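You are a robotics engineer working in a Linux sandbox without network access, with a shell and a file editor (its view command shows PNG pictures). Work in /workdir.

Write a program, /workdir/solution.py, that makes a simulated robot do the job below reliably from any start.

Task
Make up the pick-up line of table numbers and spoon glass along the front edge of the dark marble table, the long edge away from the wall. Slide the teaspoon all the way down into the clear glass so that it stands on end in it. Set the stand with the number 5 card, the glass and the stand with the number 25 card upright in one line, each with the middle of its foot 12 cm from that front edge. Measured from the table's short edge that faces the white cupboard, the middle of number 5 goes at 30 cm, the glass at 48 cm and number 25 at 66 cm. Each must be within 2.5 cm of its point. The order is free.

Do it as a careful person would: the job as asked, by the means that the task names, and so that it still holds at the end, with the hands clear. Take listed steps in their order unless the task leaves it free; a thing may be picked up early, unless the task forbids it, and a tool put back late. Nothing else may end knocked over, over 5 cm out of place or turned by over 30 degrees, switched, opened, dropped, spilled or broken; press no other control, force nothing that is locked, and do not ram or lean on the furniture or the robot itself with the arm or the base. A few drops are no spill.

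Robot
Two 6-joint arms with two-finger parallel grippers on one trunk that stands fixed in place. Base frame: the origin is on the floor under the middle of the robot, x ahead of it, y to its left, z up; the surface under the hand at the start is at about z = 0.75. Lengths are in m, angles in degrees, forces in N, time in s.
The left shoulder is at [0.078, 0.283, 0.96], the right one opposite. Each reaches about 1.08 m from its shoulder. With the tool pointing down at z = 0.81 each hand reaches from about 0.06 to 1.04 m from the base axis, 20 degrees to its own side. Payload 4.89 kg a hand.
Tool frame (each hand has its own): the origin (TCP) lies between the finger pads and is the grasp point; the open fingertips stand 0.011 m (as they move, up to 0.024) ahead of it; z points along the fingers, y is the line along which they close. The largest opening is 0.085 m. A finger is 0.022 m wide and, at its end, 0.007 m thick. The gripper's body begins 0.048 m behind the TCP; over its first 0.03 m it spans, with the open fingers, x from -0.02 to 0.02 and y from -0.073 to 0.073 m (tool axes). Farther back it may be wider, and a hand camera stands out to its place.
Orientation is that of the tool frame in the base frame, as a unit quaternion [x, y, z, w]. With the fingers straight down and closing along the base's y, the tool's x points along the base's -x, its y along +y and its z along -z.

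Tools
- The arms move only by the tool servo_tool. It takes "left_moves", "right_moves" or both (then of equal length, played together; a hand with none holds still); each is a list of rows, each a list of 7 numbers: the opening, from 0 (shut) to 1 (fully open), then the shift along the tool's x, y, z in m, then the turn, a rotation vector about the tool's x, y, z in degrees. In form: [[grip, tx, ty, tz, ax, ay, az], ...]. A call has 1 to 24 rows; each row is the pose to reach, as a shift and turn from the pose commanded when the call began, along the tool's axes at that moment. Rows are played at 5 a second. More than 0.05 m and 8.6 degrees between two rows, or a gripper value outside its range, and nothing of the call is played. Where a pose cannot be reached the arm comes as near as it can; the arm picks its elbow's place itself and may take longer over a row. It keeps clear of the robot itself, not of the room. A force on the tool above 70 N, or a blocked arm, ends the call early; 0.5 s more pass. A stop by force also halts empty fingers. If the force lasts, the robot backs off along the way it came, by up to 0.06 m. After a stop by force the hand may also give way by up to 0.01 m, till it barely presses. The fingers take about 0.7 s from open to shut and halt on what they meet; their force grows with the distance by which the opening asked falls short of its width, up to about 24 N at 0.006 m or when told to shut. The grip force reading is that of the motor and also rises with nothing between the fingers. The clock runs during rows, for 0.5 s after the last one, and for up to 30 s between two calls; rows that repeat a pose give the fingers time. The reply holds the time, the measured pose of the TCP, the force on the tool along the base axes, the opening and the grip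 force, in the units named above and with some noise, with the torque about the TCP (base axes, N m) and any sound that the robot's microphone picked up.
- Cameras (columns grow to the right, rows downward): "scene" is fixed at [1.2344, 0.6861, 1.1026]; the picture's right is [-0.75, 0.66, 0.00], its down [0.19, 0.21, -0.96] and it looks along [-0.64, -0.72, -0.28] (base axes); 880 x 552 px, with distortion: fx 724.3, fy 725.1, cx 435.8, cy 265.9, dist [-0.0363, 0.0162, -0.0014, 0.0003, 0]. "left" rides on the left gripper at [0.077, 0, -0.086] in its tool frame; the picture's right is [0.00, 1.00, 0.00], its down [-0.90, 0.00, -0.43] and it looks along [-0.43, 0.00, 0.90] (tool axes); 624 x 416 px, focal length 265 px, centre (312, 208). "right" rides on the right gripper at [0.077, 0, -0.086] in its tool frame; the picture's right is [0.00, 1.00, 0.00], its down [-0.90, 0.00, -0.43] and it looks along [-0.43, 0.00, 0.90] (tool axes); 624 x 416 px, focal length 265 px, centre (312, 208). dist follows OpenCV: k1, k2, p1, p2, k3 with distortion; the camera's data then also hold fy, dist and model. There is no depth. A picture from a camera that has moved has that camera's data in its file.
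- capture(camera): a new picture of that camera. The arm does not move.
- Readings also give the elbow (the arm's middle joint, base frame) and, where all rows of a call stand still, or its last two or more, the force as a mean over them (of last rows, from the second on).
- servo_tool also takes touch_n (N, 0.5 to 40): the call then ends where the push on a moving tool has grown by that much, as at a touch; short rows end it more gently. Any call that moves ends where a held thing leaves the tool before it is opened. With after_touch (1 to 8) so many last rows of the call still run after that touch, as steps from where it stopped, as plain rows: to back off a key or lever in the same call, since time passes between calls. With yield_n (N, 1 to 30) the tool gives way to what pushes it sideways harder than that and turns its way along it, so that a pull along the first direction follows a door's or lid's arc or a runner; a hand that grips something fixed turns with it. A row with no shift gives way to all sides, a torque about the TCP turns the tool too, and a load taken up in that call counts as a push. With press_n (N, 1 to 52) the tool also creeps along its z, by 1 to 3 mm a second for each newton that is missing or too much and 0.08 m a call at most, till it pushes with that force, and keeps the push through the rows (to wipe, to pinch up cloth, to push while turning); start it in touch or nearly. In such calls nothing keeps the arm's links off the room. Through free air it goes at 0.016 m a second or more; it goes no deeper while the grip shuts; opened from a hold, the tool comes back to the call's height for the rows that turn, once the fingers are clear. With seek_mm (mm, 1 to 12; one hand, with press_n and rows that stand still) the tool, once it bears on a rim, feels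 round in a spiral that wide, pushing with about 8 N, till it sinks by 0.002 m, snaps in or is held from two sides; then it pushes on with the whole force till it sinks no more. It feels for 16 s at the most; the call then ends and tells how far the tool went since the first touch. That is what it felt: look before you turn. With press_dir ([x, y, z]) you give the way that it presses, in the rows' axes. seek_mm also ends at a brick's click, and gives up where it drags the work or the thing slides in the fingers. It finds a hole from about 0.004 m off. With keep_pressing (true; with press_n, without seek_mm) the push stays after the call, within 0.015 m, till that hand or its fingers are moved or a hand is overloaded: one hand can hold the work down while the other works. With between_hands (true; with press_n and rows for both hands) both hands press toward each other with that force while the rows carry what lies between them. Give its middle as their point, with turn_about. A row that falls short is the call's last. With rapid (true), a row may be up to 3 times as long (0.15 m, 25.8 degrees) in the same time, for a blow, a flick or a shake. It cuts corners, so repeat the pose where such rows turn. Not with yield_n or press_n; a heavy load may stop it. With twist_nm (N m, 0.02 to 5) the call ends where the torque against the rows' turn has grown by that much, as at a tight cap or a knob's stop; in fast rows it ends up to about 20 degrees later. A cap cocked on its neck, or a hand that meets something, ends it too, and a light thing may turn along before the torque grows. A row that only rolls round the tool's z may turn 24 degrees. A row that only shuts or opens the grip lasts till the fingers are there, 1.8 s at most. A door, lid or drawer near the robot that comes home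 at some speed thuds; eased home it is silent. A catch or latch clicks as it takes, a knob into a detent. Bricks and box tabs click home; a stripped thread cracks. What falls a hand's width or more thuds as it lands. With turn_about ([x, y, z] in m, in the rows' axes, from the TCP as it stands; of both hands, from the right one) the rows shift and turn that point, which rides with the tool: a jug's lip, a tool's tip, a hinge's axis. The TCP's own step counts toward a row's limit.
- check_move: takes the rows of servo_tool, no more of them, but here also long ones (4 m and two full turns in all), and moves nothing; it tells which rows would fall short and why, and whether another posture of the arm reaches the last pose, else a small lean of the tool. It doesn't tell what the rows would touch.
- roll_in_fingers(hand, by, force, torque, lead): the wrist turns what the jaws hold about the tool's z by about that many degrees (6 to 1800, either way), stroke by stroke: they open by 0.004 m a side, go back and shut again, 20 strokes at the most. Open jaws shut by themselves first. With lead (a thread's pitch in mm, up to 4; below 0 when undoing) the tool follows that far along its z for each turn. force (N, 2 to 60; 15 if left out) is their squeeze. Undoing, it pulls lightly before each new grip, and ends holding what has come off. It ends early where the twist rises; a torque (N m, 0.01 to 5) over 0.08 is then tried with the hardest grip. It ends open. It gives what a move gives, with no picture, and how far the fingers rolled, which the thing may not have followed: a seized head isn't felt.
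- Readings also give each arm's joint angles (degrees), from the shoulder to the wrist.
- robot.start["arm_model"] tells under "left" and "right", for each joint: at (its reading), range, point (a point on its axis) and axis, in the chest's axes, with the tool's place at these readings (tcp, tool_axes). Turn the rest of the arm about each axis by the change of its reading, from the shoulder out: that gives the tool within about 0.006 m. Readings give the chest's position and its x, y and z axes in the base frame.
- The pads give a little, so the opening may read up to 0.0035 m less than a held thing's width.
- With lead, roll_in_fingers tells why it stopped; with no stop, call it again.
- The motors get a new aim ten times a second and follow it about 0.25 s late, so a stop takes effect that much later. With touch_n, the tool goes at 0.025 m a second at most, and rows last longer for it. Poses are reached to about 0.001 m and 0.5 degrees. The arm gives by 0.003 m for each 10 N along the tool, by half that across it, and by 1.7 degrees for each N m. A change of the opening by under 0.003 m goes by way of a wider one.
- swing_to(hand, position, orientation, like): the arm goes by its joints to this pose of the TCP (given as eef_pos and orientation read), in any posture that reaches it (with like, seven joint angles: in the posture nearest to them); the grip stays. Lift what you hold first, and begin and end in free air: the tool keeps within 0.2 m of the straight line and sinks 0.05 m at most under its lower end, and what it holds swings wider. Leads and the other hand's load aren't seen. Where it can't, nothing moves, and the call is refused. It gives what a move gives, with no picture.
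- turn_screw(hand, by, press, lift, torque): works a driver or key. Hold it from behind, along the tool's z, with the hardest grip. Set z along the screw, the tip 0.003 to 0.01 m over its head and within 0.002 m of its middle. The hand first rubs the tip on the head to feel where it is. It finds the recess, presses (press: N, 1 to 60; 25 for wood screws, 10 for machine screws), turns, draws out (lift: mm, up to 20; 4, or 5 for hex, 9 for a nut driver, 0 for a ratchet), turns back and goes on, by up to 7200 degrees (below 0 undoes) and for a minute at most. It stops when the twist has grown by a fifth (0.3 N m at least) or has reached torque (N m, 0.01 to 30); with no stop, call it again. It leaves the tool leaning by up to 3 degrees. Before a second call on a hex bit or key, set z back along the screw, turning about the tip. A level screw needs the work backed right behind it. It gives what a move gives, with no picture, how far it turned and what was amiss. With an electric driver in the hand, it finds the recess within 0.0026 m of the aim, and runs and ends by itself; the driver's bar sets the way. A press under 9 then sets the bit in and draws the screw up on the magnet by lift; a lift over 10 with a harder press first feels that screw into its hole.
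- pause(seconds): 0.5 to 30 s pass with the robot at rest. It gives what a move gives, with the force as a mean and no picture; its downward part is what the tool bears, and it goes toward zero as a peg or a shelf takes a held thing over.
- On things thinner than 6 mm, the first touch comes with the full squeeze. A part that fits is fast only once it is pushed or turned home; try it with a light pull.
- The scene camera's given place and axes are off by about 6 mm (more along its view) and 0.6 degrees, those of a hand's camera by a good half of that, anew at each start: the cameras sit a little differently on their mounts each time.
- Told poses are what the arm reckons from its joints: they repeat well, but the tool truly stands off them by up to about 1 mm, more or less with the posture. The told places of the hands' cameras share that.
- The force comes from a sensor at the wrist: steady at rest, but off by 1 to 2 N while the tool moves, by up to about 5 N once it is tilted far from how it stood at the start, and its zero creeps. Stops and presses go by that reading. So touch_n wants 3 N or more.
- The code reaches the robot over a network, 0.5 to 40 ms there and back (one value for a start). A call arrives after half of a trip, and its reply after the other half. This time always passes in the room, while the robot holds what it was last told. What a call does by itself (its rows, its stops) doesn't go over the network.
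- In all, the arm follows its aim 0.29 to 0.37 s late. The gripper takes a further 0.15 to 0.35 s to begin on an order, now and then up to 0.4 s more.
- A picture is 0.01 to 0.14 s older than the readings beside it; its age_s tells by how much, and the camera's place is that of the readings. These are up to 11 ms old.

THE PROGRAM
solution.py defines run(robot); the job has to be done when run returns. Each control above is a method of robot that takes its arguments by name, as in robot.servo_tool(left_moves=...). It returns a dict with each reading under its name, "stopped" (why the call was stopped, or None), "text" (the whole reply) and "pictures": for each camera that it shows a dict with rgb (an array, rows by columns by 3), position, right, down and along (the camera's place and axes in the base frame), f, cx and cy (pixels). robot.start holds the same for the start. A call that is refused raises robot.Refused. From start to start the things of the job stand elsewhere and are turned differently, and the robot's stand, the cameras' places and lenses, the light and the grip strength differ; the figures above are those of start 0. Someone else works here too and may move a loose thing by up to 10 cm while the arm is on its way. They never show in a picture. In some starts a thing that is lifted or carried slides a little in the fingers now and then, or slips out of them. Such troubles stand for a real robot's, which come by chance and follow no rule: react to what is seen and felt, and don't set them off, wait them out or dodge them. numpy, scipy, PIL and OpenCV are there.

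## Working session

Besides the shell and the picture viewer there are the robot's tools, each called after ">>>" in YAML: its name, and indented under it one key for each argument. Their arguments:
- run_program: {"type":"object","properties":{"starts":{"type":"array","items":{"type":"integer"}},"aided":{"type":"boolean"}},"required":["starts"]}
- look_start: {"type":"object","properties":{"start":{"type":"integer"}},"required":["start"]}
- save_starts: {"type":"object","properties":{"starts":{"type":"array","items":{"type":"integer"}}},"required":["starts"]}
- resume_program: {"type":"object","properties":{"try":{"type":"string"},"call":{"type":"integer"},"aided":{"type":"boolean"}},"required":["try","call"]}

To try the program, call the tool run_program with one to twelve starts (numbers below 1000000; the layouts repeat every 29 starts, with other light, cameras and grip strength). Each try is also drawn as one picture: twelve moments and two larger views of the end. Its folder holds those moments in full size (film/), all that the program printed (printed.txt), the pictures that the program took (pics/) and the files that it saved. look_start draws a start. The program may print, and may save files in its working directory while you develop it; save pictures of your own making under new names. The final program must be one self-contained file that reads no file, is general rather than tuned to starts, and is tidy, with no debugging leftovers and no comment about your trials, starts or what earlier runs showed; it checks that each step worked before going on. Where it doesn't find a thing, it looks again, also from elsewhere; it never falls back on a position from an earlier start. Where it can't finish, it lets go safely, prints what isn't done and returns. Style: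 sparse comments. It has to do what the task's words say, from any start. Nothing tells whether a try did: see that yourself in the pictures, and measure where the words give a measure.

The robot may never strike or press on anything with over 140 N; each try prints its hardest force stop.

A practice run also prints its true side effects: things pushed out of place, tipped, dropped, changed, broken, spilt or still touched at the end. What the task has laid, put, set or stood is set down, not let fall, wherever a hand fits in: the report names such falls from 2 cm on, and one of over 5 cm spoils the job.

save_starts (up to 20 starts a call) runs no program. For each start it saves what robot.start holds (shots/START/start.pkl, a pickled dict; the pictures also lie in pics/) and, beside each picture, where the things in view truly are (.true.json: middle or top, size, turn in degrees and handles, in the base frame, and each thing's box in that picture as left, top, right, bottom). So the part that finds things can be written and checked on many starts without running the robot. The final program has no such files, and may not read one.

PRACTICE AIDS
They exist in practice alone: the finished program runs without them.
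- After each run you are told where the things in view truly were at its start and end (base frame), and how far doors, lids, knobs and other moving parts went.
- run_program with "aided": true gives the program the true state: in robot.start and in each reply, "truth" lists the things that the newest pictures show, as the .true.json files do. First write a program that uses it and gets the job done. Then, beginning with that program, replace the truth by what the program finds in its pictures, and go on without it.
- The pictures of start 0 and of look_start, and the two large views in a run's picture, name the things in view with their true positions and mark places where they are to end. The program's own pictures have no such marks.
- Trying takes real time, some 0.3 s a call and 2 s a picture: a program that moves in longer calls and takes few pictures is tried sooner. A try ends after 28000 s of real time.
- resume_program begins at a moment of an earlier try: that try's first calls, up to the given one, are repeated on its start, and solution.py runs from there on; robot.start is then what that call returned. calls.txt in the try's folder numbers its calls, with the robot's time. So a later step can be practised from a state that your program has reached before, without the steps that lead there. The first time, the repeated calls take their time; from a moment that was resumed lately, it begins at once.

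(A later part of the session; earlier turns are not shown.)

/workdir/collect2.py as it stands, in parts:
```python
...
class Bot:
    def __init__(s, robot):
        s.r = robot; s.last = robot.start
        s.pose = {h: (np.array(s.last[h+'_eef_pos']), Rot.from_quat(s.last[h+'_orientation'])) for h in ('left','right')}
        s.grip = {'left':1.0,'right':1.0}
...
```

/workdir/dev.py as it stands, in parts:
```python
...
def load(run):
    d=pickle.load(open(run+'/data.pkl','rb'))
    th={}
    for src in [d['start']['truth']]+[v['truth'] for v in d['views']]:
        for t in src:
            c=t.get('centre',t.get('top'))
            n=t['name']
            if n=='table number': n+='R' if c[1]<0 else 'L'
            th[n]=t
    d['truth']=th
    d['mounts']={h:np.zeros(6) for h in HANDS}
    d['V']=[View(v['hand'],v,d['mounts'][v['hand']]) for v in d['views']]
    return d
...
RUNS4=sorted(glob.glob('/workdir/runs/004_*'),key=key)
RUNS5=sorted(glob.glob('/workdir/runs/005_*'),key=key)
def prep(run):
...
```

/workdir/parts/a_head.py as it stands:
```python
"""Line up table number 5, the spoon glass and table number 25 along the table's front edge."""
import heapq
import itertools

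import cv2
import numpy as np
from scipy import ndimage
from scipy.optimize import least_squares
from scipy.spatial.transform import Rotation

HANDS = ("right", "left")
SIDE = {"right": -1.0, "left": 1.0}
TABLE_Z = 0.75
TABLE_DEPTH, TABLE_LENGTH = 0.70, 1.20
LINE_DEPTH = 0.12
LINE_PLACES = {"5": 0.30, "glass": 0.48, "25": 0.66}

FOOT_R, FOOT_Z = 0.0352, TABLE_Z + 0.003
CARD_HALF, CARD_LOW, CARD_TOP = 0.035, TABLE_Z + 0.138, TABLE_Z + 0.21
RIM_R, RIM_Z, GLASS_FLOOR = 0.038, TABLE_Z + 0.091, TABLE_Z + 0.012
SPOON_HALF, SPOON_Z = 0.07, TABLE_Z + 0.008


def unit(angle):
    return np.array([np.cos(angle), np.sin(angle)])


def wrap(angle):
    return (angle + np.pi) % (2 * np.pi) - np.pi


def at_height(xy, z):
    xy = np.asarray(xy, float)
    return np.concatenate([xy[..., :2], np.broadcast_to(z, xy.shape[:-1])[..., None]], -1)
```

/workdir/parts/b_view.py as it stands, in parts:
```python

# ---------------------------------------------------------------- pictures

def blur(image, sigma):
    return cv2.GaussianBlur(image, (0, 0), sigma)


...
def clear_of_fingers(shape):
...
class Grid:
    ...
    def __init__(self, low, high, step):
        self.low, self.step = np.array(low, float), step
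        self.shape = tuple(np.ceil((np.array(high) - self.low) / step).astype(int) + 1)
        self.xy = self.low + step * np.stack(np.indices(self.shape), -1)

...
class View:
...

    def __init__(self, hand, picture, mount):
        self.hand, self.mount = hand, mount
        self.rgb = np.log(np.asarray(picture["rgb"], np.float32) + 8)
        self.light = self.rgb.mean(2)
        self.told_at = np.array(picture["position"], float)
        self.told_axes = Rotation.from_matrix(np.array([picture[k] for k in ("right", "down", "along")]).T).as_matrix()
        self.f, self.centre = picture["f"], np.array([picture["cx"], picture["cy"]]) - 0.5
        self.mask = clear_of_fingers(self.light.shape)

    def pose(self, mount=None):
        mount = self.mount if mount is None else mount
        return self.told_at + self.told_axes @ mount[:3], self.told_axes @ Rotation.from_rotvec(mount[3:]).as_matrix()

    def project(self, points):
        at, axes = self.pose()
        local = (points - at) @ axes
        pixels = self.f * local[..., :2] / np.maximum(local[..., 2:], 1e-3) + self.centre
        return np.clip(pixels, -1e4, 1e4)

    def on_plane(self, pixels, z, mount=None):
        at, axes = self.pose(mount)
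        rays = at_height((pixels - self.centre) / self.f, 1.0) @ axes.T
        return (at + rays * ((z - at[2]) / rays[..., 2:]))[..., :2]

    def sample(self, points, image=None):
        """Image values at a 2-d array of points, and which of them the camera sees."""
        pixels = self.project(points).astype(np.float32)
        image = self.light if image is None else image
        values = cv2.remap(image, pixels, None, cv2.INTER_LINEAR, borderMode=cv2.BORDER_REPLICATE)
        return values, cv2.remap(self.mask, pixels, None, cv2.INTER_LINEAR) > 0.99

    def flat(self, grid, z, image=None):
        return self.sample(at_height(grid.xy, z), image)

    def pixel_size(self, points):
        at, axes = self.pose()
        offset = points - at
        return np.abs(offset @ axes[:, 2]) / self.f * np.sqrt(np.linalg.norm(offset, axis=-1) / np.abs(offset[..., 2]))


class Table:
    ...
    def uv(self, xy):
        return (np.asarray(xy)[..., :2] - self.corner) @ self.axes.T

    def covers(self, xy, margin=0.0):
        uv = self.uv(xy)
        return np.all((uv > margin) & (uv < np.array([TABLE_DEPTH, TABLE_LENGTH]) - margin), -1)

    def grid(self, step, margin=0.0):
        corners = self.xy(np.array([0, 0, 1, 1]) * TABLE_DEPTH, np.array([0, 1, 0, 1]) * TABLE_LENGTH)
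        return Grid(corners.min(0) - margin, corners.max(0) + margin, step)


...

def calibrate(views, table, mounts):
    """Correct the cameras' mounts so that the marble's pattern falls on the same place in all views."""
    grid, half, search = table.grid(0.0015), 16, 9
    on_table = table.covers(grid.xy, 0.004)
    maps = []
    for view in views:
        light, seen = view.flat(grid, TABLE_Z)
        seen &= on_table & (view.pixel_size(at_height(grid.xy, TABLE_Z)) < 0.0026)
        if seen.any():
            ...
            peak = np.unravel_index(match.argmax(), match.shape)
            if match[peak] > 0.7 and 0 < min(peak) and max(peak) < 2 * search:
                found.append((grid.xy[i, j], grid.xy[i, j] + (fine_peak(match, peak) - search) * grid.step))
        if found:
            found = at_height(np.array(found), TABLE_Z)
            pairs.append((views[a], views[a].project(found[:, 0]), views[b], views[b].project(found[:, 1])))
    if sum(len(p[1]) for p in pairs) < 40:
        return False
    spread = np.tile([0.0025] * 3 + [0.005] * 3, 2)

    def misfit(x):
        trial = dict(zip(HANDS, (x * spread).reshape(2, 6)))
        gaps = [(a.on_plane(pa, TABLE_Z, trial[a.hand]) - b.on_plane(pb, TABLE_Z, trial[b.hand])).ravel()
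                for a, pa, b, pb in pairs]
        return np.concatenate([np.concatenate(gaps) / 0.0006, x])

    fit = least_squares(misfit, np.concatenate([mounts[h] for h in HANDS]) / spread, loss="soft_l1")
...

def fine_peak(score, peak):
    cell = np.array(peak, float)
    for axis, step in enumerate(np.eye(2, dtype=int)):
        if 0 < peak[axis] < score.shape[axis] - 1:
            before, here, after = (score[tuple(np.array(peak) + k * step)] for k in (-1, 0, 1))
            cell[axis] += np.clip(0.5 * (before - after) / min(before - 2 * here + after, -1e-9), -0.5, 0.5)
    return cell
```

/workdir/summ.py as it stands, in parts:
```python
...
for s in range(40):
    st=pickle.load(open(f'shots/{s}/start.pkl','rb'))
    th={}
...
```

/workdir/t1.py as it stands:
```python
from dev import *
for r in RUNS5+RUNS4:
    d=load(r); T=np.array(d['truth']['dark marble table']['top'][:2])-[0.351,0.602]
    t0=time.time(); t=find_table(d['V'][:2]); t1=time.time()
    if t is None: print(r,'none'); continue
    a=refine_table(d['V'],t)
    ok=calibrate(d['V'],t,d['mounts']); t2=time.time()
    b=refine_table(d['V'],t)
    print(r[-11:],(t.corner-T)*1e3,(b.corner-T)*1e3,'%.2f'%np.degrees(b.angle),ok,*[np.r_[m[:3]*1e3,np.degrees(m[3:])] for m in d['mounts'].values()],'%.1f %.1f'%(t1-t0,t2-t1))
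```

View /workdir/m1.png

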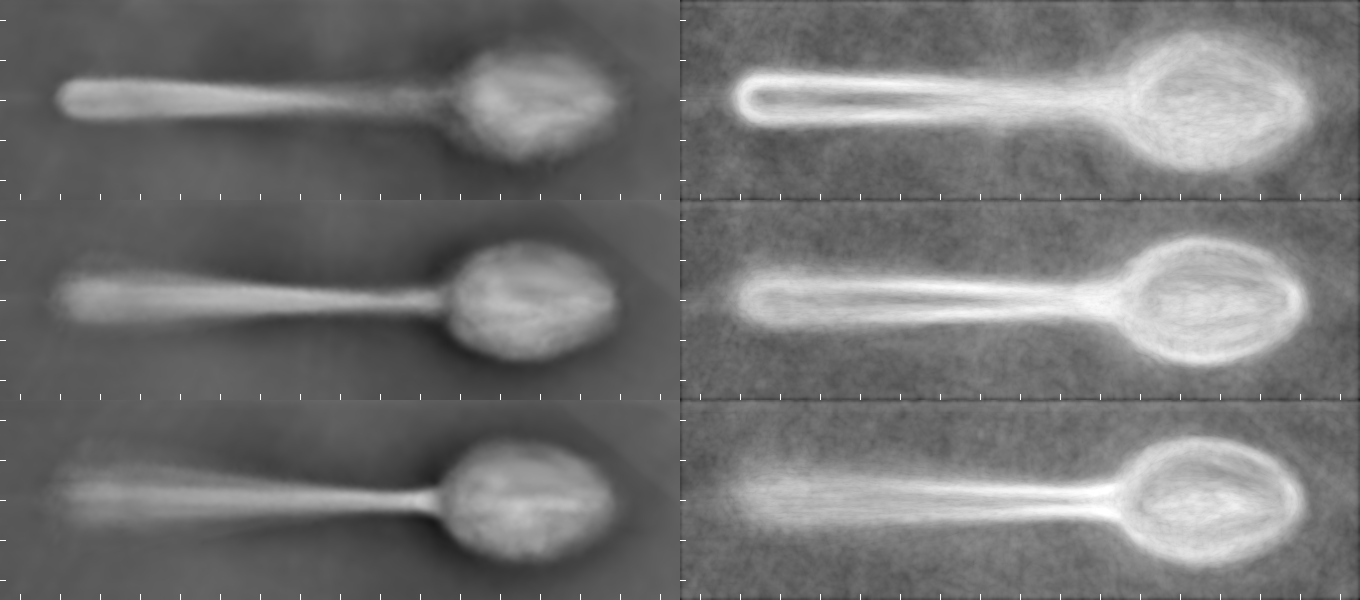

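```bash
cd /workdir; cat > parts/c_find.py <<'E'


# ---------------------------------------------------------------- finding the things

def ellipse(centre, a, b, count):
    t = np.linspace(0, 2 * np.pi, count, endpoint=False)
    return np.c_[centre + a * np.cos(t), b * np.sin(t)], np.c_[-a * np.sin(t), b * np.cos(t)]


def spoon_outline():
    s = np.linspace(-0.066, 0.021, 26)
    half = np.interp(s, [-0.066, -0.04, -0.01, 0.02], [0.0052, 0.0049, 0.0032, 0.0024])
    bowl, bowl_way = ellipse(0.047, 0.0225, 0.0145, 36)
    xy = np.r_[np.c_[s, half], np.c_[s, -half], [[-0.0700, 0], [-0.0695, 0.002], [-0.0695, -0.002]], bowl]
    way = np.r_[np.tile([1.0, 0], (52, 1)), [[0, 1], [0.4, 1], [-0.4, 1]], bowl_way]
    z = np.interp(xy[:, 0], [-0.07, -0.05, 0, 0.022, 0.03, 0.07], [0.003, 0.003, 0.009, 0.013, 0.011, 0.008])
    return at_height(xy, TABLE_Z + z), way


def ring_outline(radius, z):
    xy, way = ellipse(0.0, radius, radius, 72)
    return at_height(xy, z), way


OUTLINES = {"stand": ring_outline(FOOT_R, FOOT_Z), "glass": ring_outline(RIM_R, RIM_Z), "spoon": spoon_outline()}


def edge_field(light, seen, sigma):
    """Gradient directions as doubled angles, so that light and dark lines count alike."""
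    rows, cols = np.gradient(blur(light, sigma))
    slope = rows + 1j * cols
    power = np.abs(slope) ** 2
    return (slope ** 2 / (power + 4 * np.median(power[seen]) + 1e-9)).astype(np.complex64)


def sharpness(view, points):
    return np.minimum(1.0, 0.0011 / view.pixel_size(points)) ** 2


def outline_scores(views, kind, grid):
    """For each cell the best match of the outline, and the turn at which it is best."""
    points, way = OUTLINES[kind]
    z = points[:, 2].mean()
    field, weight = np.zeros(grid.shape, np.complex64), np.zeros(grid.shape)
    for view in views:
        light, seen = view.flat(grid, z)
        seen = ndimage.minimum_filter(seen, 5)
        if seen.sum() > 200:
            w = seen * sharpness(view, at_height(grid.xy, z))
            field += w * edge_field(light, seen, 0.8)
            weight += w
    field /= weight + 0.12
    planes = [blur(part.astype(np.float32), 0.6) for part in (field.real, field.imag)]
    reach = int(np.ceil(0.075 / grid.step))
    turns = np.radians(np.arange(0, 360, 5)) if kind == "spoon" else np.zeros(1)
    scores = []
    for turn in turns:
        cells = np.rint(turned(points[:, :2], turn) / grid.step).astype(int) + reach
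        normal = 2 * (np.arctan2(way[:, 1], way[:, 0]) + turn + np.pi / 2)
        score = 0.0
        for plane, part in zip(planes, (np.cos(normal), np.sin(normal))):
            kernel = np.zeros((2 * reach + 1,) * 2, np.float32)
            np.add.at(kernel, tuple(cells.T), part / len(points))
            score = score + cv2.filter2D(plane, -1, kernel, borderType=cv2.BORDER_CONSTANT)
        scores.append(score)
    return np.max(scores, 0), turns[np.argmax(scores, 0)]


def turned(xy, angle):
    c, s = np.cos(angle), np.sin(angle)
    return np.stack([c * xy[..., 0] - s * xy[..., 1], s * xy[..., 0] + c * xy[..., 1]], -1)


def outline_match(views, points, ways):
    """Mean agreement of picture edges with outlines given as (candidate, point, xyz) arrays."""
    total, weight = 0.0, 0.0
    for view in views:
        field, seen = view.sample(points, view.edges())
        step = view.project(points + 1e-3 * ways) - view.project(points)
        normal = 2 * np.arctan2(step[..., 1], -step[..., 0])
        w = seen * sharpness(view, points)
        total = total + w * (field[..., 0] * np.cos(normal) + field[..., 1] * np.sin(normal))
        weight = weight + w
    return total / (weight + 0.12)


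def polish(views, kind, xy, turn):
    points, way = OUTLINES[kind]
    way = way / np.linalg.norm(way, axis=1, keepdims=True)
    pose = np.r_[xy, turn]
    moves = np.array(list(itertools.product(range(-2, 3), range(-2, 3), range(-2, 3) if kind == "spoon" else [0])))
    for size in (0.0012, 0.0005, 0.0002):
        poses = pose + moves * size * np.array([1, 1, 25])
        outline = at_height(turned(points[None, :, :2], poses[:, 2:]) + poses[:, None, :2], points[:, 2])
        match = outline_match(views, outline, at_height(turned(way[None], poses[:, 2:]), 0.0))
        best = match.mean(1).argmax()
        pose = poses[best]
    return pose, match[best]


def candidates(views, kind, grid, table, count):
    score, turn = outline_scores(views, kind, grid)
    score[~table.covers(grid.xy, 0.005)] = 0
    peaks = np.argwhere((score == ndimage.maximum_filter(score, int(0.02 / grid.step))) & (score > 0.04))
    peaks = sorted(map(tuple, peaks), key=lambda cell: -score[cell])[:count]
    return [polish(views, kind, grid.xy[cell], turn[cell]) for cell in peaks]
E
python3 - <<'E'
s=open('parts/b_view.py').read()
s=s.replace('''        self.mask = clear_of_fingers(self.light.shape)
''','''        self.mask = clear_of_fingers(self.light.shape)
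        self.field = None

    def edges(self):
        if self.field is None:
            field = edge_field(self.light, self.mask > 0.5, 0.9)
            self.field = blur(np.dstack([field.real, field.imag]), 0.7)
        return self.field
''').replace("spread = np.tile([0.0025] * 3 + [0.005] * 3, 2)","spread = np.tile([0.0025, 0.0025, 0.0045] + [0.005] * 3, 2)")
open('parts/b_view.py','w').write(s)
E
cat > t4.py <<'E'
from dev import *
for r in RUNS5+RUNS4:
    if 'start21' in r: continue
    d=prep(r); t=d['table']; g=t.grid(0.0015,0.04); line=r[-11:]
    t0=time.time()
    for kind,names in (('stand',['table numberR','table numberL']),('glass',['tumbler']),('spoon',['teaspoon'])):
        C=candidates(d['V'],kind,g,t,8)
        line+=' | '+kind
        used=set()
        for n in names:
            c=np.array(d['truth'][n]['centre'][:2]); k=int(np.argmin([np.linalg.norm(p[:2]-c) for p,m in C])); used.add(k)
            line+=' %.2f %s'%(C[k][1].mean(),(C[k][0][:2]-c)*1e3)
            if kind=='spoon': line+=' %.0f'%np.degrees(wrap(C[k][0][2]-np.radians(d['truth'][n]['yaw'])))
        o=max([(C[k][1].mean(),k) for k in range(len(C)) if k not in used and all(np.linalg.norm(C[k][0][:2]-C[j][0][:2])>0.06 for j in used)])
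        line+=' other %.2f %s'%(o[0],np.round(t.uv(C[o[1]][0])*100))
    print(line,'%.1f'%(time.time()-t0))
E
python3 t4.py
```

```text
/005_start4 | stand 0.60 [-0.8 -0. ] 0.57 [-3.1 -2.4] other 0.29 [24. 53.] | glass 0.58 [-3.  -1.5] other 0.34 [57.  6.] | spoon 0.48 [-0.8 -1.7] -0 other 0.45 [ 48. 107.] 8.0
/005_start7 | stand 0.54 [-0.8  0.7] 0.61 [ 0.2 -2.9] other 0.27 [12.  4.] | glass 0.60 [-2.3 -1.9] other 0.34 [57.  7.] | spoon 0.58 [ 0.3 -1.4] 1 other 0.44 [ 48. 107.] 6.4
005_start10 | stand 0.57 [-0.3 -0.1] 0.53 [-0.6 -0.8] other 0.30 [64.  9.] | glass 0.47 [-1.3  0.7] other 0.35 [56.  6.] | spoon 0.64 [0.4 0.7] 0 other 0.44 [48. 11.] 5.9
005_start12 | stand 0.60 [-0.8  1.7] 0.58 [-1.8  0.5] other 0.27 [12.  3.] | glass 0.51 [-2.9  0.7] other 0.31 [56.  6.] | spoon 0.68 [-0.9  1.2] 1 other 0.45 [48. 11.] 6.1
005_start15 | stand 0.59 [-1.9  1.2] 0.68 [-2.8  0.2] other 0.30 [20. 39.] | glass 0.55 [-1.5  2.5] other 0.35 [57.  6.] | spoon 0.64 [-2.   1.8] 2 other 0.44 [ 48. 107.] 6.1
005_start20 | stand 0.60 [-0.8 -0.8] 0.73 [-1.3 -1.2] other 0.27 [64.  9.] | glass 0.42 [-0.9  0.5] other 0.32 [57.  7.] | spoon 0.67 [-0.3  0. ] 0 other 0.42 [ 48. 107.] 5.9
005_start25 | stand 0.59 [-0.9  0.7] 0.59 [ 0.2 -0.3] other 0.27 [64.  9.] | glass 0.43 [-0.8 -0.1] other 0.32 [57.  6.] | spoon 0.56 [0.4 0.1] 0 other 0.42 [ 48. 107.] 8.0
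005_start27 | stand 0.63 [ 0.1 -0.6] 0.65 [-1.4 -0.6] other 0.28 [64.  9.] | glass 0.54 [-2.5 -1.2] other 0.31 [57.  7.] | spoon 0.64 [ 0.1 -0.7] 1 other 0.45 [ 48. 107.] 8.0
005_start29 | stand 0.60 [ 1.  -1.1] 0.60 [-0.  -2.1] other 0.29 [64.  9.] | glass 0.49 [-0.8 -0.4] other 0.35 [56.  6.] | spoon 0.59 [ 0.3 -1.3] 1 other 0.45 [ 48. 107.] 8.1
005_start46 | stand 0.64 [-0.7 -0. ] 0.65 [1.  0.5] other 0.34 [12. 55.] | glass 0.47 [-1.2  0.2] other 0.34 [57.  6.] | spoon 0.56 [0.2 1.4] 0 other 0.45 [ 48. 107.] 8.1
/004_start0 | stand 0.63 [0.7 0.9] 0.59 [-0.6 -0.2] other 0.27 [46.  7.] | glass 0.48 [-1.7  0. ] other 0.28 [52. 94.] | spoon 0.62 [0.4 0.1] 1 other 0.46 [48. 11.] 6.4
/004_start1 | stand 0.64 [-0.5 -0.1] 0.64 [-0.3 -1.6] other 0.27 [ 6. 77.] | glass 0.53 [-1.2 -1.1] other 0.27 [55. 21.] | spoon 0.63 [0.7 0.3] -0 other 0.45 [ 48. 107.] 6.2
/004_start2 | stand 0.61 [0.2 2.1] 0.59 [1.3 0.1] other 0.33 [15. 54.] | glass 0.57 [0.1 1.1] other 0.27 [52. 94.] | spoon 0.61 [2.2 3.1] -0 other 0.39 [ 48. 107.] 6.5
/004_start3 | stand 0.60 [-3.7 -0.1] 0.61 [-3.  -0.9] other 0.29 [24. 73.] | glass 0.52 [-3.2 -1.7] other 0.32 [55. 21.] | spoon 0.67 [-1.5 -1.3] 1 other 0.46 [48. 11.] 7.2
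/004_start8 | stand 0.61 [-0.5 -0.1] 0.71 [ 0.  -1.3] other 0.27 [12.  4.] | glass 0.52 [ 1.2 -0.7] other 0.30 [55. 21.] | spoon 0.66 [ 0.8 -0.9] 1 other 0.43 [ 48. 107.] 6.6
004_start12 | stand 0.62 [-2.2  0.8] 0.62 [-2.2  0. ] other 0.27 [46.  7.] | glass 0.51 [-3.4  0.8] other 0.24 [52. 94.] | spoon 0.67 [-0.9  0.3] 1 other 0.46 [48. 11.] 6.5
004_start16 | stand 0.63 [0.7 1.2] 0.64 [-0.5 -0.5] other 0.27 [12.  4.] | glass 0.45 [-1.1  0.7] other 0.32 [55. 21.] | spoon 0.63 [1.5 1. ] 1 other 0.44 [49. 11.] 5.5
004_start17 | stand 0.64 [-2.2  0.5] 0.57 [1.2 0.9] other 0.27 [46.  7.] | glass 0.53 [-3.1 -0. ] other 0.30 [55. 21.] | spoon 0.56 [-1.   1.2] 0 other 0.45 [49. 11.] 5.5
004_start24 | stand 0.64 [-1.2  0.7] 0.64 [-1.3  0.5] other 0.27 [12.  4.] | glass 0.47 [-1.8  0.2] other 0.29 [52. 94.] | spoon 0.62 [-0.1  1. ] -0 other 0.42 [48. 11.] 7.0
004_start25 | stand 0.56 [-3.   2.7] 0.62 [-0.3  2.7] other 0.26 [63. 21.] | glass 0.36 [-0.2  3. ] other 0.30 [55. 22.] | spoon 0.57 [-1.2  2.5] -0 other 0.41 [ 48. 107.] 7.9
004_start26 | stand 0.55 [1.6 0.4] 0.48 [-0.9 -1.6] other 0.33 [19. 40.] | glass 0.60 [ 0.4 -0.4] other 0.29 [55. 21.] | spoon 0.63 [1.4 0.1] 1 other 0.39 [ 48. 107.] 6.9
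```

```bash
cd /workdir; cat > t5.py <<'E'
from dev import *
ims=[]
for r in RUNS5:
    d=prep(r); line=r[-11:]
    for h in HANDS:
        V=[(v,w) for v,w in zip(d['V'],d['views']) if v.hand==h]
        med=np.median([v.light for v,w in V],0)
        v,w=V[2]; R=Rotation.from_quat(w['quat']); 
        P=np.array([[x,y,0.011] for y in (-0.0426,0.0426) for x in np.linspace(-0.004,0.008,13)])
        px=v.project(np.array(w['tcp'])+R.apply(P))
        offs=np.arange(-14,14.01,0.25); res=[]
        for k,sg in ((0,1),(1,-1)):
            q=px[13*k:13*k+13]
            prof=ndimage.map_coordinates(med,[np.repeat(q[:,1:],len(offs),1),q[:,:1]+offs],order=1).mean(0)
            g=ndimage.gaussian_filter1d(prof,4,order=1)*sg; res.append(offs[g.argmax()])
        line+='  %s mid %.1f mm, width %.1f mm'%(h,np.mean(res)*0.12/265*1e3,(res[1]-res[0])*0.12/265*1e3)
        im=cv2.cvtColor(cv2.resize(np.clip(np.exp(med)*2,0,255).astype(np.uint8),None,fx=2,fy=2),cv2.COLOR_GRAY2BGR)
        for q in px: cv2.circle(im,tuple(np.rint((q+0.5)*2-0.5).astype(int)),0,(0,0,255),-1)
        ims.append(im[460:620,330:920])
    print(line)
cv2.imwrite('m1.png',np.vstack([np.hstack(ims[i:i+2]) for i in range(0,8,2)]))
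E
python3 t5.py
```

```text
/005_start4  right mid -1.0 mm, width -0.1 mm  left mid -1.3 mm, width 0.6 mm
/005_start7  right mid -0.7 mm, width -0.6 mm  left mid -1.1 mm, width -0.1 mm
005_start10  right mid -0.2 mm, width 0.1 mm  left mid 0.5 mm, width 0.7 mm
005_start12  right mid 0.5 mm, width 0.3 mm  left mid 1.4 mm, width 0.1 mm
005_start15  right mid 1.2 mm, width 0.1 mm  left mid 1.8 mm, width -0.2 mm
005_start20  right mid -1.2 mm, width 0.3 mm  left mid -1.2 mm, width 0.1 mm
005_start25  right mid 0.6 mm, width -0.1 mm  left mid 1.2 mm, width 0.3 mm
005_start27  right mid -1.3 mm, width 0.6 mm  left mid -0.8 mm, width 0.1 mm
005_start29  right mid -1.4 mm, width -0.2 mm  left mid -1.8 mm, width -0.2 mm
005_start46  right mid -0.1 mm, width 0.1 mm  left mid 0.6 mm, width 0.5 mm
```

View /workdir/m1.png

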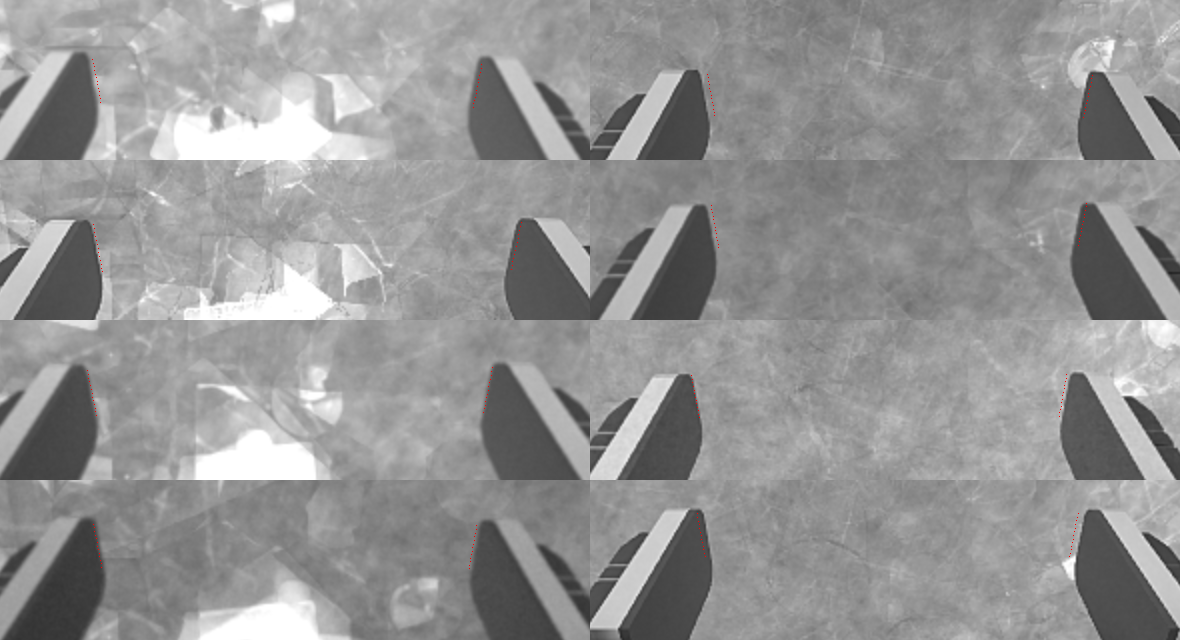

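```bash
cd /workdir; cat > t6.py <<'E'
from dev import *
def proj(p,P):
    L=(P-p['position'])@np.array([p['right'],p['down'],p['along']]).T
    px,_=cv2.projectPoints(L.reshape(-1,1,3),np.zeros(3),np.zeros(3),np.array([[p['f'],0,p['cx']],[0,p.get('fy',p['f']),p['cy']],[0,0,1]]),np.array(p.get('dist',np.zeros(5))))
    return px.reshape(-1,2),L[:,2]
L=[]
for s in range(40):
    st=pickle.load(open(f'shots/{s}/start.pkl','rb')); p=st['pictures']['scene']
    for h in HANDS:
        R=Rotation.from_quat(st[h+'_orientation']); t=np.array(st[h+'_eef_pos'])
        px,z=proj(p,t+R.apply([[0,0,0.01],[0,0,-0.19],[0.1,0,-0.1]]))
        if (px>3).all() and (px[:,0]<800).all():
            d=t-p['position']; L.append((z[0],s,h,np.degrees(np.arctan2(d[1],d[0]))))
L.sort(); print([(round(a,2),s,h,round(b)) for a,s,h,b in L])
ims=[]
for z,s,h,b in L[:8]:
    st=pickle.load(open(f'shots/{s}/start.pkl','rb')); p=st['pictures']['scene']
    R=Rotation.from_quat(st[h+'_orientation']); t=np.array(st[h+'_eef_pos'])
    # view the plane through the tool axis that faces the camera, 0.6 mm a pixel
    d=t-p['position']; e=np.array([d[1],-d[0],0]); e/=np.linalg.norm(e)
    a=np.arange(-0.13,0.13,0.0006); zz=np.arange(0.22,-0.03,-0.0006)
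    P=t+a[None,:,None]*e+zz[:,None,None]*np.array([0,0,1])
    px,_=proj(p,P.reshape(-1,3)); im=cv2.remap(p['rgb'][...,::-1].copy(),px.reshape(len(zz),len(a),2).astype(np.float32),None,cv2.INTER_CUBIC)
    im=(255*(im/255)**0.55).astype(np.uint8)
    for k in np.arange(-0.1,0.11,0.05): im[::4,int((k+0.13)/0.0006)]=(0,0,255)
    for k in np.arange(0,0.21,0.05): im[int((0.22-k)/0.0006),::4]=(0,0,255)
    cv2.putText(im,f'{s} {h} view {b:.0f}',(3,410),0,0.5,(0,255,255),1); ims.append(im)
cv2.imwrite('m1.png',np.vstack([np.hstack(ims[:4]),np.hstack(ims[4:8])]))
E
python3 t6.py
```

```text
[(np.float64(0.58), 29, 'left', -138), (np.float64(0.6), 34, 'right', 35), (np.float64(0.61), 39, 'left', -22), (np.float64(0.62), 21, 'right', 22), (np.float64(0.66), 36, 'right', 32), (np.float64(0.69), 15, 'right', 45), (np.float64(0.71), 7, 'right', 102), (np.float64(0.72), 35, 'right', 32), (np.float64(0.73), 5, 'right', 125), (np.float64(0.74), 33, 'right', 50), (np.float64(0.75), 28, 'left', -135), (np.float64(0.8), 39, 'right', -54), (np.float64(0.84), 32, 'right', 139), (np.float64(0.95), 37, 'right', 95), (np.float64(0.97), 31, 'left', 68), (np.float64(1.02), 30, 'right', 51), (np.float64(1.02), 1, 'right', -67), (np.float64(1.05), 26, 'left', 59), (np.float64(1.06), 33, 'left', 68), (np.float64(1.09), 25, 'left', 65), (np.float64(1.09), 5, 'left', 111), (np.float64(1.09), 14, 'right', -122), (np.float64(1.1), 32, 'left', 115), (np.float64(1.11), 24, 'right', 131), (np.float64(1.12), 12, 'right', 115), (np.float64(1.13), 4, 'left', 74), (np.float64(1.39), 30, 'left', 64), (np.float64(1.43), 37, 'left', 94), (np.float64(1.45), 24, 'left', 121), (np.float64(1.66), 12, 'left', 104)]
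```

View /workdir/m1.png

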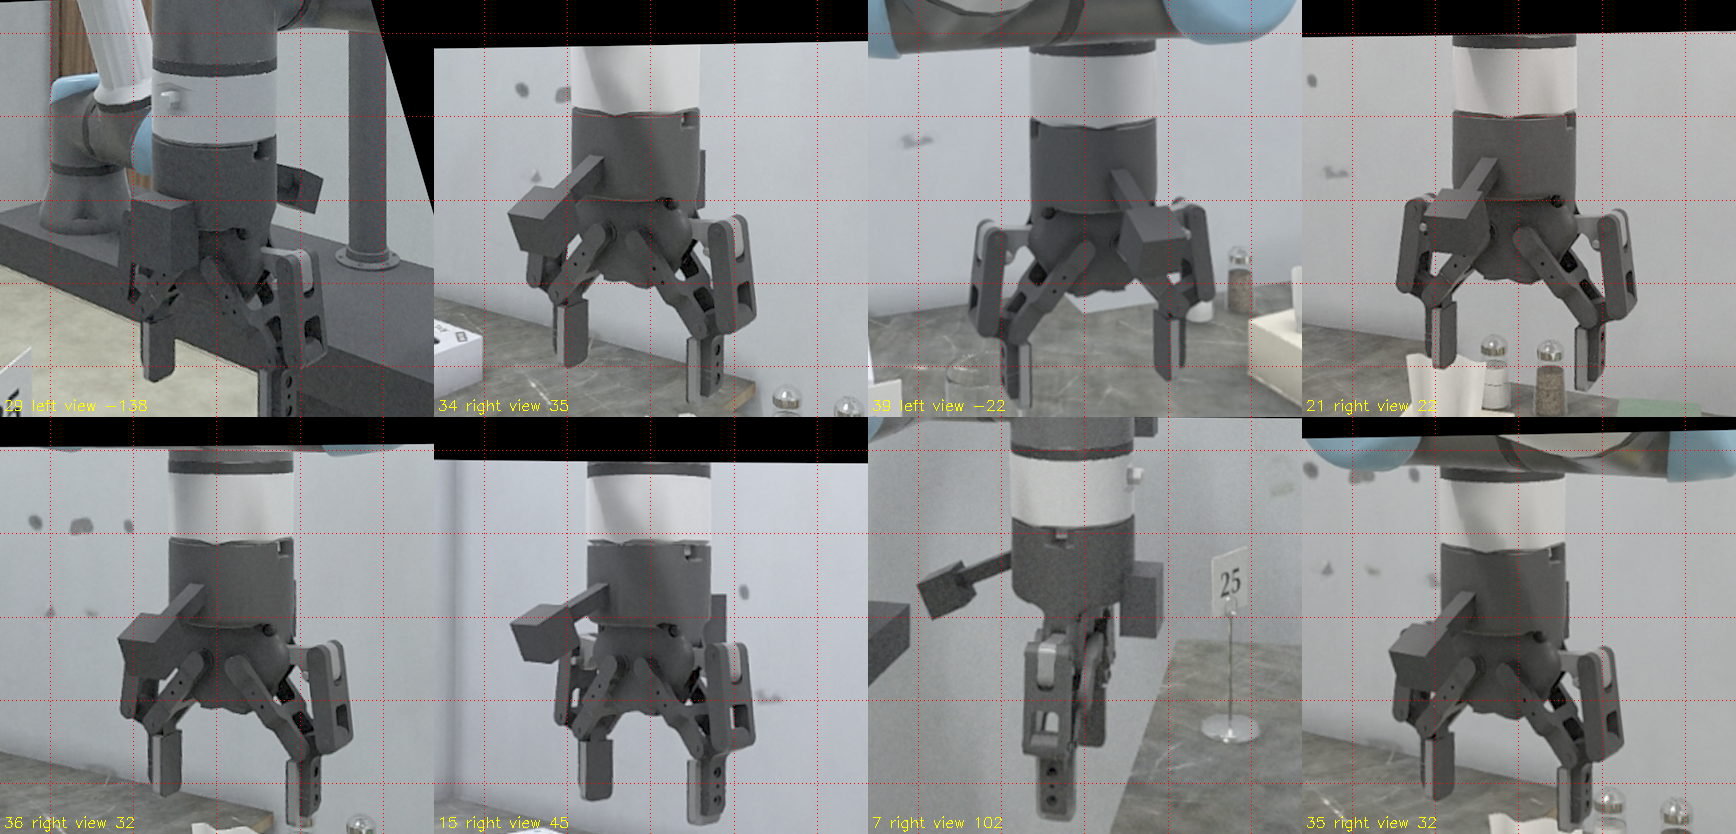

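```bash
cd /workdir; python3 - <<'E'
s=open('parts/b_view.py').read()
s=s.replace('''    def __init__(self, hand, picture, mount):
        self.hand, self.mount = hand, mount
''','''    def __init__(self, hand, picture, mount, tcp, tool_axes):
        self.hand, self.mount, self.tcp, self.tool_axes = hand, mount, tcp, tool_axes
''')
s=s.replace('''    def project(self, points):
        at, axes = self.pose()
''','''    def project(self, points, mount=None):
        at, axes = self.pose(mount)
''')
s=s.replace('''def calibrate(views''','''def finger_marks(views):
    """The inner edges of the open fingertips, and the picture columns in which they show."""
    view, light = views[0], np.median([v.light for v in views], 0)
    offsets = np.arange(-20, 20.1, 0.25)
    marks, columns = [], []
    for side in (-1, 1):
        edge = np.array([[x, side * MAX_OPENING / 2, 0.011] for x in np.linspace(-0.003, 0.007, 11)])
        edge = view.tcp + edge @ view.tool_axes.T
        pixels = view.project(edge)
        profile = ndimage.map_coordinates(light, np.broadcast_arrays(pixels[:, 1:], pixels[:, :1] + offsets), order=1)
        slope = -side * ndimage.gaussian_filter1d(profile.mean(0), 4, order=1)
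        marks.append(edge[5])
        columns.append(pixels[5, 0] + offsets[slope.argmax()])
    return view, np.array(marks), np.array(columns)


def calibrate(views''')
a=s.index("    spread = np.tile"); b=s.index("def fine_peak")
s=s[:a]+'''    spread = np.tile([0.0025, 0.0025, 0.0045] + [0.005] * 3, 2)

    def misfit(x, fingers):
        trial = dict(zip(HANDS, (x * spread).reshape(2, 6)))
        gaps = [(a.on_plane(pa, TABLE_Z, trial[a.hand]) - b.on_plane(pb, TABLE_Z, trial[b.hand])).ravel() / 0.0012
                for a, pa, b, pb in pairs]
        gaps += [(v.project(marks, trial[v.hand])[:, 0] - columns) / 0.5 for v, marks, columns in fingers]
        return np.concatenate([soften(np.concatenate(gaps[:len(pairs)]))] + gaps[len(pairs):] + [x])

    x = np.concatenate([mounts[h] for h in HANDS]) / spread
    for with_fingers in (False, True):
        fingers = [finger_marks([v for v in views if v.hand == h]) for h in HANDS] if with_fingers else []
        fingers = [(v, marks, cols) for v, marks, cols in fingers if np.abs(v.project(marks)[:, 0] - cols).max() < 9]
        x = least_squares(misfit, x, args=(fingers,)).x
        for hand, mount in zip(HANDS, (x * spread).reshape(2, 6)):
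            mounts[hand][:] = mount
    return True


def soften(errors):
    return errors / (1 + (2 * errors) ** 2) ** 0.25


'''+s[b:]
open('parts/b_view.py','w').write(s)
s=open('parts/a_head.py').read()
s=s.replace("TABLE_Z = 0.75\n","MAX_OPENING = 0.085\nTABLE_Z = 0.75\n")
open('parts/a_head.py','w').write(s)
s=open('dev.py').read()
s=s.replace("d['mounts'][v['hand']])","d['mounts'][v['hand']],np.array(v['tcp']),Rotation.from_quat(v['quat']).as_matrix())")
open('dev.py','w').write(s)
E
rm -rf cache; python3 t1.py | cut -c1-50; python3 t5.py
cat > t7.py <<'E'
from dev import *
acc={'R':[],'L':[]}
a=np.arange(-0.05,0.05,0.00025); z=np.arange(0.975,0.86,-0.00025)
for r in RUNS5+RUNS4:
    d=prep(r)
    for k in 'RL':
        t=d['truth']['table number'+k]
        for off in (0,):
          for v in d['V'][2:]:
            e=unit(np.radians(t['yaw']+off)); n=np.array([-e[1],e[0]]); c=np.array(t['centre'][:2])
            to=v.pose()[0]-np.r_[c,0.92]; f=to[:2]@n/np.linalg.norm(to)
            if abs(f)<0.4: continue
            P=at_height(c+(a[None,:,None]*e*-np.sign(f))+0*z[:,None,None],z[:,None])
            l,s=v.sample(P)
            if s.all(): acc[k].append(l-np.median(l[80:300,80:320]))
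out=[]
for k in 'RL':
    print(len(acc[k])); I=np.clip(np.mean(acc[k],0)*130+200,0,255).astype(np.uint8); I[-6:,::40]=0; I[20::40,:6]=0; out.append(I)
cv2.imwrite('m1.png',np.hstack(out))
E
python3 t7.py
```

```text
/005_start4 [-4. -5.] [-0.1 -3. ] 0.07 True [ 3.4 
/005_start7 [-7. -9.] [-0.3 -2. ] -0.09 True [-2.3
005_start10 [-12.2  -2.7] [-0.3 -1.2] -0.02 True [
005_start12 [-6.  0.] [-0.9  0. ] 0.01 True [ 2.1 
005_start15 [-19.9  -3. ] [-1.  -1.2] 0.02 True [ 
005_start20 [-2. -3.] [ 0.1 -3. ] 0.02 True [ 1.4 
005_start25 [3. 3.] [1. 0.] -0.00 True [-1.9  0.4 
005_start27 [-2.  3.] [ 0. -2.] 0.00 True [-2.2  2
005_start29 [-6. -4.] [ 1. -3.] 0.04 True [ 2.5  1
005_start46 [-7. -2.] [ 1.  -0.5] 0.01 True [-2.1 
/004_start0 [-3. -1.] [ 1.7 -2. ] 0.06 True [-1.1 
/004_start1 [-4.  2.] [ 0.6 -2. ] -0.03 True [-2.5
/004_start2 [ 3.3 -2.1] [ 1.9 -2.2] -0.07 True [-2
/004_start3 [-4. -3.] [-1.5 -1. ] 0.04 True [ 2.8 
/004_start8 [-7. -2.] [ 1. -1.] -0.00 True [-0.1  
004_start12 [-6.  0.] [-0.3 -1. ] 0.06 True [ 1.6 
004_start16 [ 1. -3.] [ 1.  -1.7] 0.00 True [-0.6 
004_start17 [-4.  1.] [ 0.2 -1.4] 0.07 True [-1.1 
004_start21 [-7.  2.] [ 6.  -0.3] -0.00 True [-4. 
004_start24 [-6. -5.] [ 0.  -1.9] 0.02 True [ 0.7 
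004_start25 [3. 3.] [-1. -1.] -0.00 True [-2.2 -0.
004_start26 [ 1. -4.] [ 0.9 -1.1] 0.07 True [ 3.6 
/005_start4  right mid -0.3 mm, width 0.1 mm  left mid -0.4 mm, width 0.3 mm
/005_start7  right mid -0.3 mm, width -0.6 mm  left mid -0.7 mm, width -0.2 mm
005_start10  right mid -0.2 mm, width -0.1 mm  left mid 0.1 mm, width 0.7 mm
005_start12  right mid 0.1 mm, width 0.1 mm  left mid 0.7 mm, width 0.1 mm
005_start15  right mid 0.2 mm, width -0.1 mm  left mid 0.7 mm, width -0.1 mm
005_start20  right mid -0.6 mm, width 0.5 mm  left mid -0.7 mm, width 0.0 mm
005_start25  right mid 0.3 mm, width -0.2 mm  left mid 0.8 mm, width 0.5 mm
005_start27  right mid -0.5 mm, width 0.7 mm  left mid -0.5 mm, width -0.1 mm
005_start29  right mid -0.8 mm, width -0.1 mm  left mid -1.3 mm, width -0.3 mm
005_start46  right mid -0.4 mm, width 0.1 mm  left mid 0.2 mm, width 0.5 mm
4
5
```

View /workdir/m1.png

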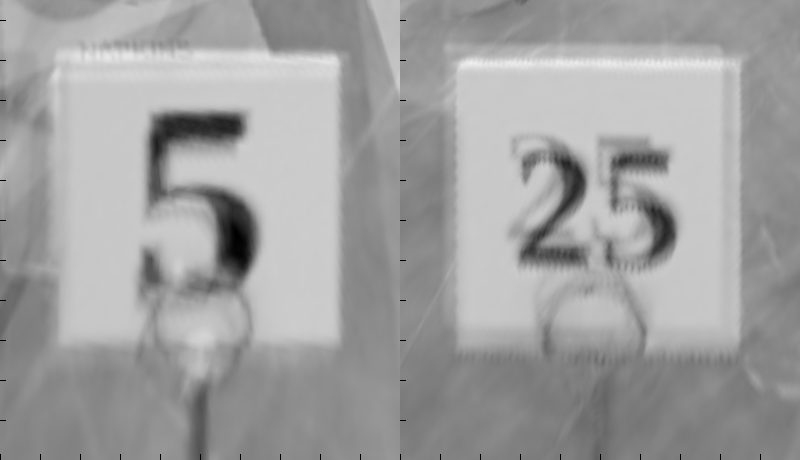

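```bash
cd /workdir; sed -i 's/- columns) \/ 0.5 for/- columns) \/ 0.15 for/' parts/b_view.py; rm -rf cache
python3 - <<'E'
s=open('parts/b_view.py').read()
s=s.replace('''        self.field = None

''','''        self.field = self.plain = None

    def marble(self, table):
        """Which pixels have the dark marble's tone (veins and thin things included)."""
        if self.plain is None:
            rgb = blur(self.rgb, 1.2)
            pixels = np.stack(np.indices(self.light.shape)[::-1], -1)[::4, ::4]
            top = table.covers(self.on_plane(pixels, TABLE_Z), 0.01) & (self.mask[::4, ::4] > 0.5)
            tones = rgb[::4, ::4][top] if top.sum() > 50 else rgb.reshape(-1, 3)
            tones = tones[tones.mean(1) < np.percentile(tones.mean(1), 25) + 0.45]
            off = rgb - np.median(tones, 0)
            tint = np.abs(off - off.mean(2, keepdims=True)).max(2)
            other = (off.mean(2) > 0.36) | (off.mean(2) < -0.8) | (tint > 0.13)
            other = cv2.morphologyEx(other.astype(np.uint8), cv2.MORPH_OPEN, np.ones((5, 5), np.uint8))
            self.plain = 1 - cv2.morphologyEx(other, cv2.MORPH_CLOSE, np.ones((7, 7), np.uint8)).astype(np.float32)
        return self.plain

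''',1)
s=s.replace('''        return (at + rays * ((z - at[2]) / rays[..., 2:]))[..., :2]''','''        return (at + rays * ((z - at[2]) / np.minimum(rays[..., 2:], -1e-3)))[..., :2]''')
open('parts/b_view.py','w').write(s)
E
cat >> parts/c_find.py <<'E'


def marble_share(views, table, points):
    """For each point, the share of the views that show marble there (1 where none can tell)."""
    points = points.reshape(1, -1, 3)
    plain, count = 0.0, 0.0
    for view in views:
        value, seen = view.sample(points, view.marble(table))
        seen &= table.covers(view.on_plane(view.project(points), TABLE_Z), 0.003)
        plain, count = plain + value * seen, count + seen
    return ((plain + 0.01) / (count + 0.01))[0]


def card_outline(xy, turns, shifts):
    t = np.linspace(-0.9, 0.9, 16) * CARD_HALF
    middle, rim = (CARD_LOW + CARD_TOP) / 2, np.full(16, CARD_HALF)
    across, up = np.r_[t, t, rim, -rim], middle + np.r_[rim, -rim, t, t]
    level = np.repeat([1.0, 0.0], 32)
    along = unit(turns).T[:, None]
    points = at_height(xy + shifts[:, None] + across[:, None] * along, up)
    return points, at_height(level[:, None] * along, 1 - level)


def find_card(views, xy):
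    """The direction of the card's width, its offset from the foot, and how well it shows."""
    near = np.array(list(itertools.product((-0.002, 0, 0.002), repeat=2)))
    turns = np.radians(np.arange(0, 180, 2.0))
    turns, shifts = np.repeat(turns, len(near)), np.tile(near, (len(turns), 1))
    score = outline_match(views, *card_outline(xy, turns, shifts)).mean(1)
    best = score.argmax()
    return turns[best], shifts[best], score[best]


def ink_shape(view, xy, turn):
    """Log of the ink's width over its height: one tall digit is below 0, two low ones are above."""
    across, up = np.meshgrid(np.arange(-0.027, 0.0271, 0.0005), np.arange(CARD_LOW + 0.018, CARD_TOP - 0.006, 0.0005))
    light, seen = view.sample(at_height(xy + across[..., None] * unit(turn), up))
    dark = np.percentile(light, 70) - light
    if seen.mean() < 0.97 or dark.max() < 0.4:
        return None
    ink = np.clip(dark / np.percentile(dark, 99) - 0.3, 0, 0.4)
    spread = np.cov(across.ravel(), up.ravel(), aweights=ink.ravel())
    return 0.5 * np.log(spread[0, 0] / spread[1, 1])


def clutter_heights(views, table, grid):
    """Height of whatever stands on the table, carved from the views that show marble behind it."""
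    def open_space(z):
        free, count = np.zeros(grid.shape), np.zeros(grid.shape)
        for view in views:
            points = at_height(grid.xy, z)
            plain, seen = view.sample(points, view.marble(table))
            behind = table.covers(view.on_plane(view.project(points), TABLE_Z), 0.003)
            free += seen * behind * (plain > 0.5)
            count += seen * behind
        return free, count

    free, count = open_space(TABLE_Z + 0.002)
    taken = ndimage.binary_closing((free < 0.25 * count) & table.covers(grid.xy), iterations=2)
    blobs, number = ndimage.label(ndimage.binary_opening(taken))
    for index in range(1, number + 1):
        gap = ndimage.distance_transform_edt(blobs != index) * grid.step
        ring = (gap > 0.004) & (gap < 0.016) & (count > 0) & ~taken
        if ring.any() and np.mean(free[ring] > 0.6 * count[ring]) > 0.9 and free[ring].sum() > 0.86 * count[ring].sum():
            blobs[blobs == index] = 0
    heights, standing = np.zeros(grid.shape), blobs > 0
    for height in np.arange(0.02, 0.29, 0.02):
        heights[standing] = height
        free, count = open_space(TABLE_Z + height)
        standing &= free < np.maximum(1, 0.4 * count)
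    return heights
E
cat > t8.py <<'E'
from dev import *
ims=[]
for r in RUNS5:
    d=prep(r); t=d['table']; line=r[-11:]
    for k in 'RL':
        tt=d['truth']['table number'+k]; xy=np.array(tt['centre'][:2])
        turn,sh,sc=find_card(d['V'],xy)
        line+=' %s %.0f %.2f'%(k,np.degrees(wrap(2*(turn-np.radians(tt['yaw'])))/2),sc)
        for v in d['V']:
            to=v.pose()[0]-np.r_[xy,0.92]; f=abs(to[:2]@unit(turn+np.pi/2))/np.linalg.norm(to)
            if f>0.25:
                q=ink_shape(v,xy+sh,turn)
                if q is not None: line+=' (%.2f:%.2f)'%(f,q)
    t0=time.time();g=t.grid(0.005); H=clutter_heights(d['V'],t,g); print(line,'%.1f'%(time.time()-t0))
    st=[]
    for v in d['V']:
        l,s=v.flat(g,TABLE_Z); l=l-np.median(l[s]); l[~s]=np.nan; st.append(l)
    m=np.clip(np.nan_to_num(np.nanmedian(st,0))*110+80,0,255).astype(np.uint8)
    im=cv2.cvtColor(m,cv2.COLOR_GRAY2BGR); c=cv2.applyColorMap((H/0.28*255).astype(np.uint8),cv2.COLORMAP_JET); im[H>0]=c[H>0]
    ims.append(cv2.resize(im[:140,:240],None,fx=2,fy=2,interpolation=cv2.INTER_NEAREST))
cv2.imwrite('m1.png',np.vstack([np.hstack(ims[i:i+3]) for i in (0,3,6)]))
E
python3 t8.py 2>&1 | grep -v -i "warn\|nanmed"
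```

```text
/005_start4 R 1 0.67 (0.58:-0.49) L 0 0.69 (0.58:0.22) (0.36:0.22) 1.5
/005_start7 R 0 0.63 L -1 0.70 (0.34:0.31) (0.65:0.20) 1.5
005_start10 R 0 0.71 (0.46:-0.72) (0.37:-0.74) (0.47:-0.45) L 1 0.65 (0.30:0.21) (0.29:0.27) (0.28:0.20) 1.5
005_start12 R 0 0.76 (0.59:-0.59) L 1 0.67 1.5
005_start15 R 0 0.69 (0.56:-0.46) (0.45:-0.44) L 1 0.72 1.5
005_start20 R 1 0.66 (0.57:-0.53) (0.77:-0.51) (0.54:-0.49) L 0 0.58 (0.55:0.34) 1.1
005_start25 R 0 0.72 (0.26:-0.62) (0.25:-0.66) L 2 0.59 (0.54:0.27) 1.1
005_start27 R -1 0.72 (0.32:-0.46) (0.40:-0.53) L 0 0.70 (0.52:0.24) 1.1
005_start29 R 0 0.61 (0.69:-0.47) (0.41:-0.51) L 0 0.59 (0.63:0.23) 1.1
005_start46 R 0 0.75 (0.37:-0.46) L 1 0.71 (0.46:0.37) (0.30:0.39) (0.49:0.25) 1.1
```

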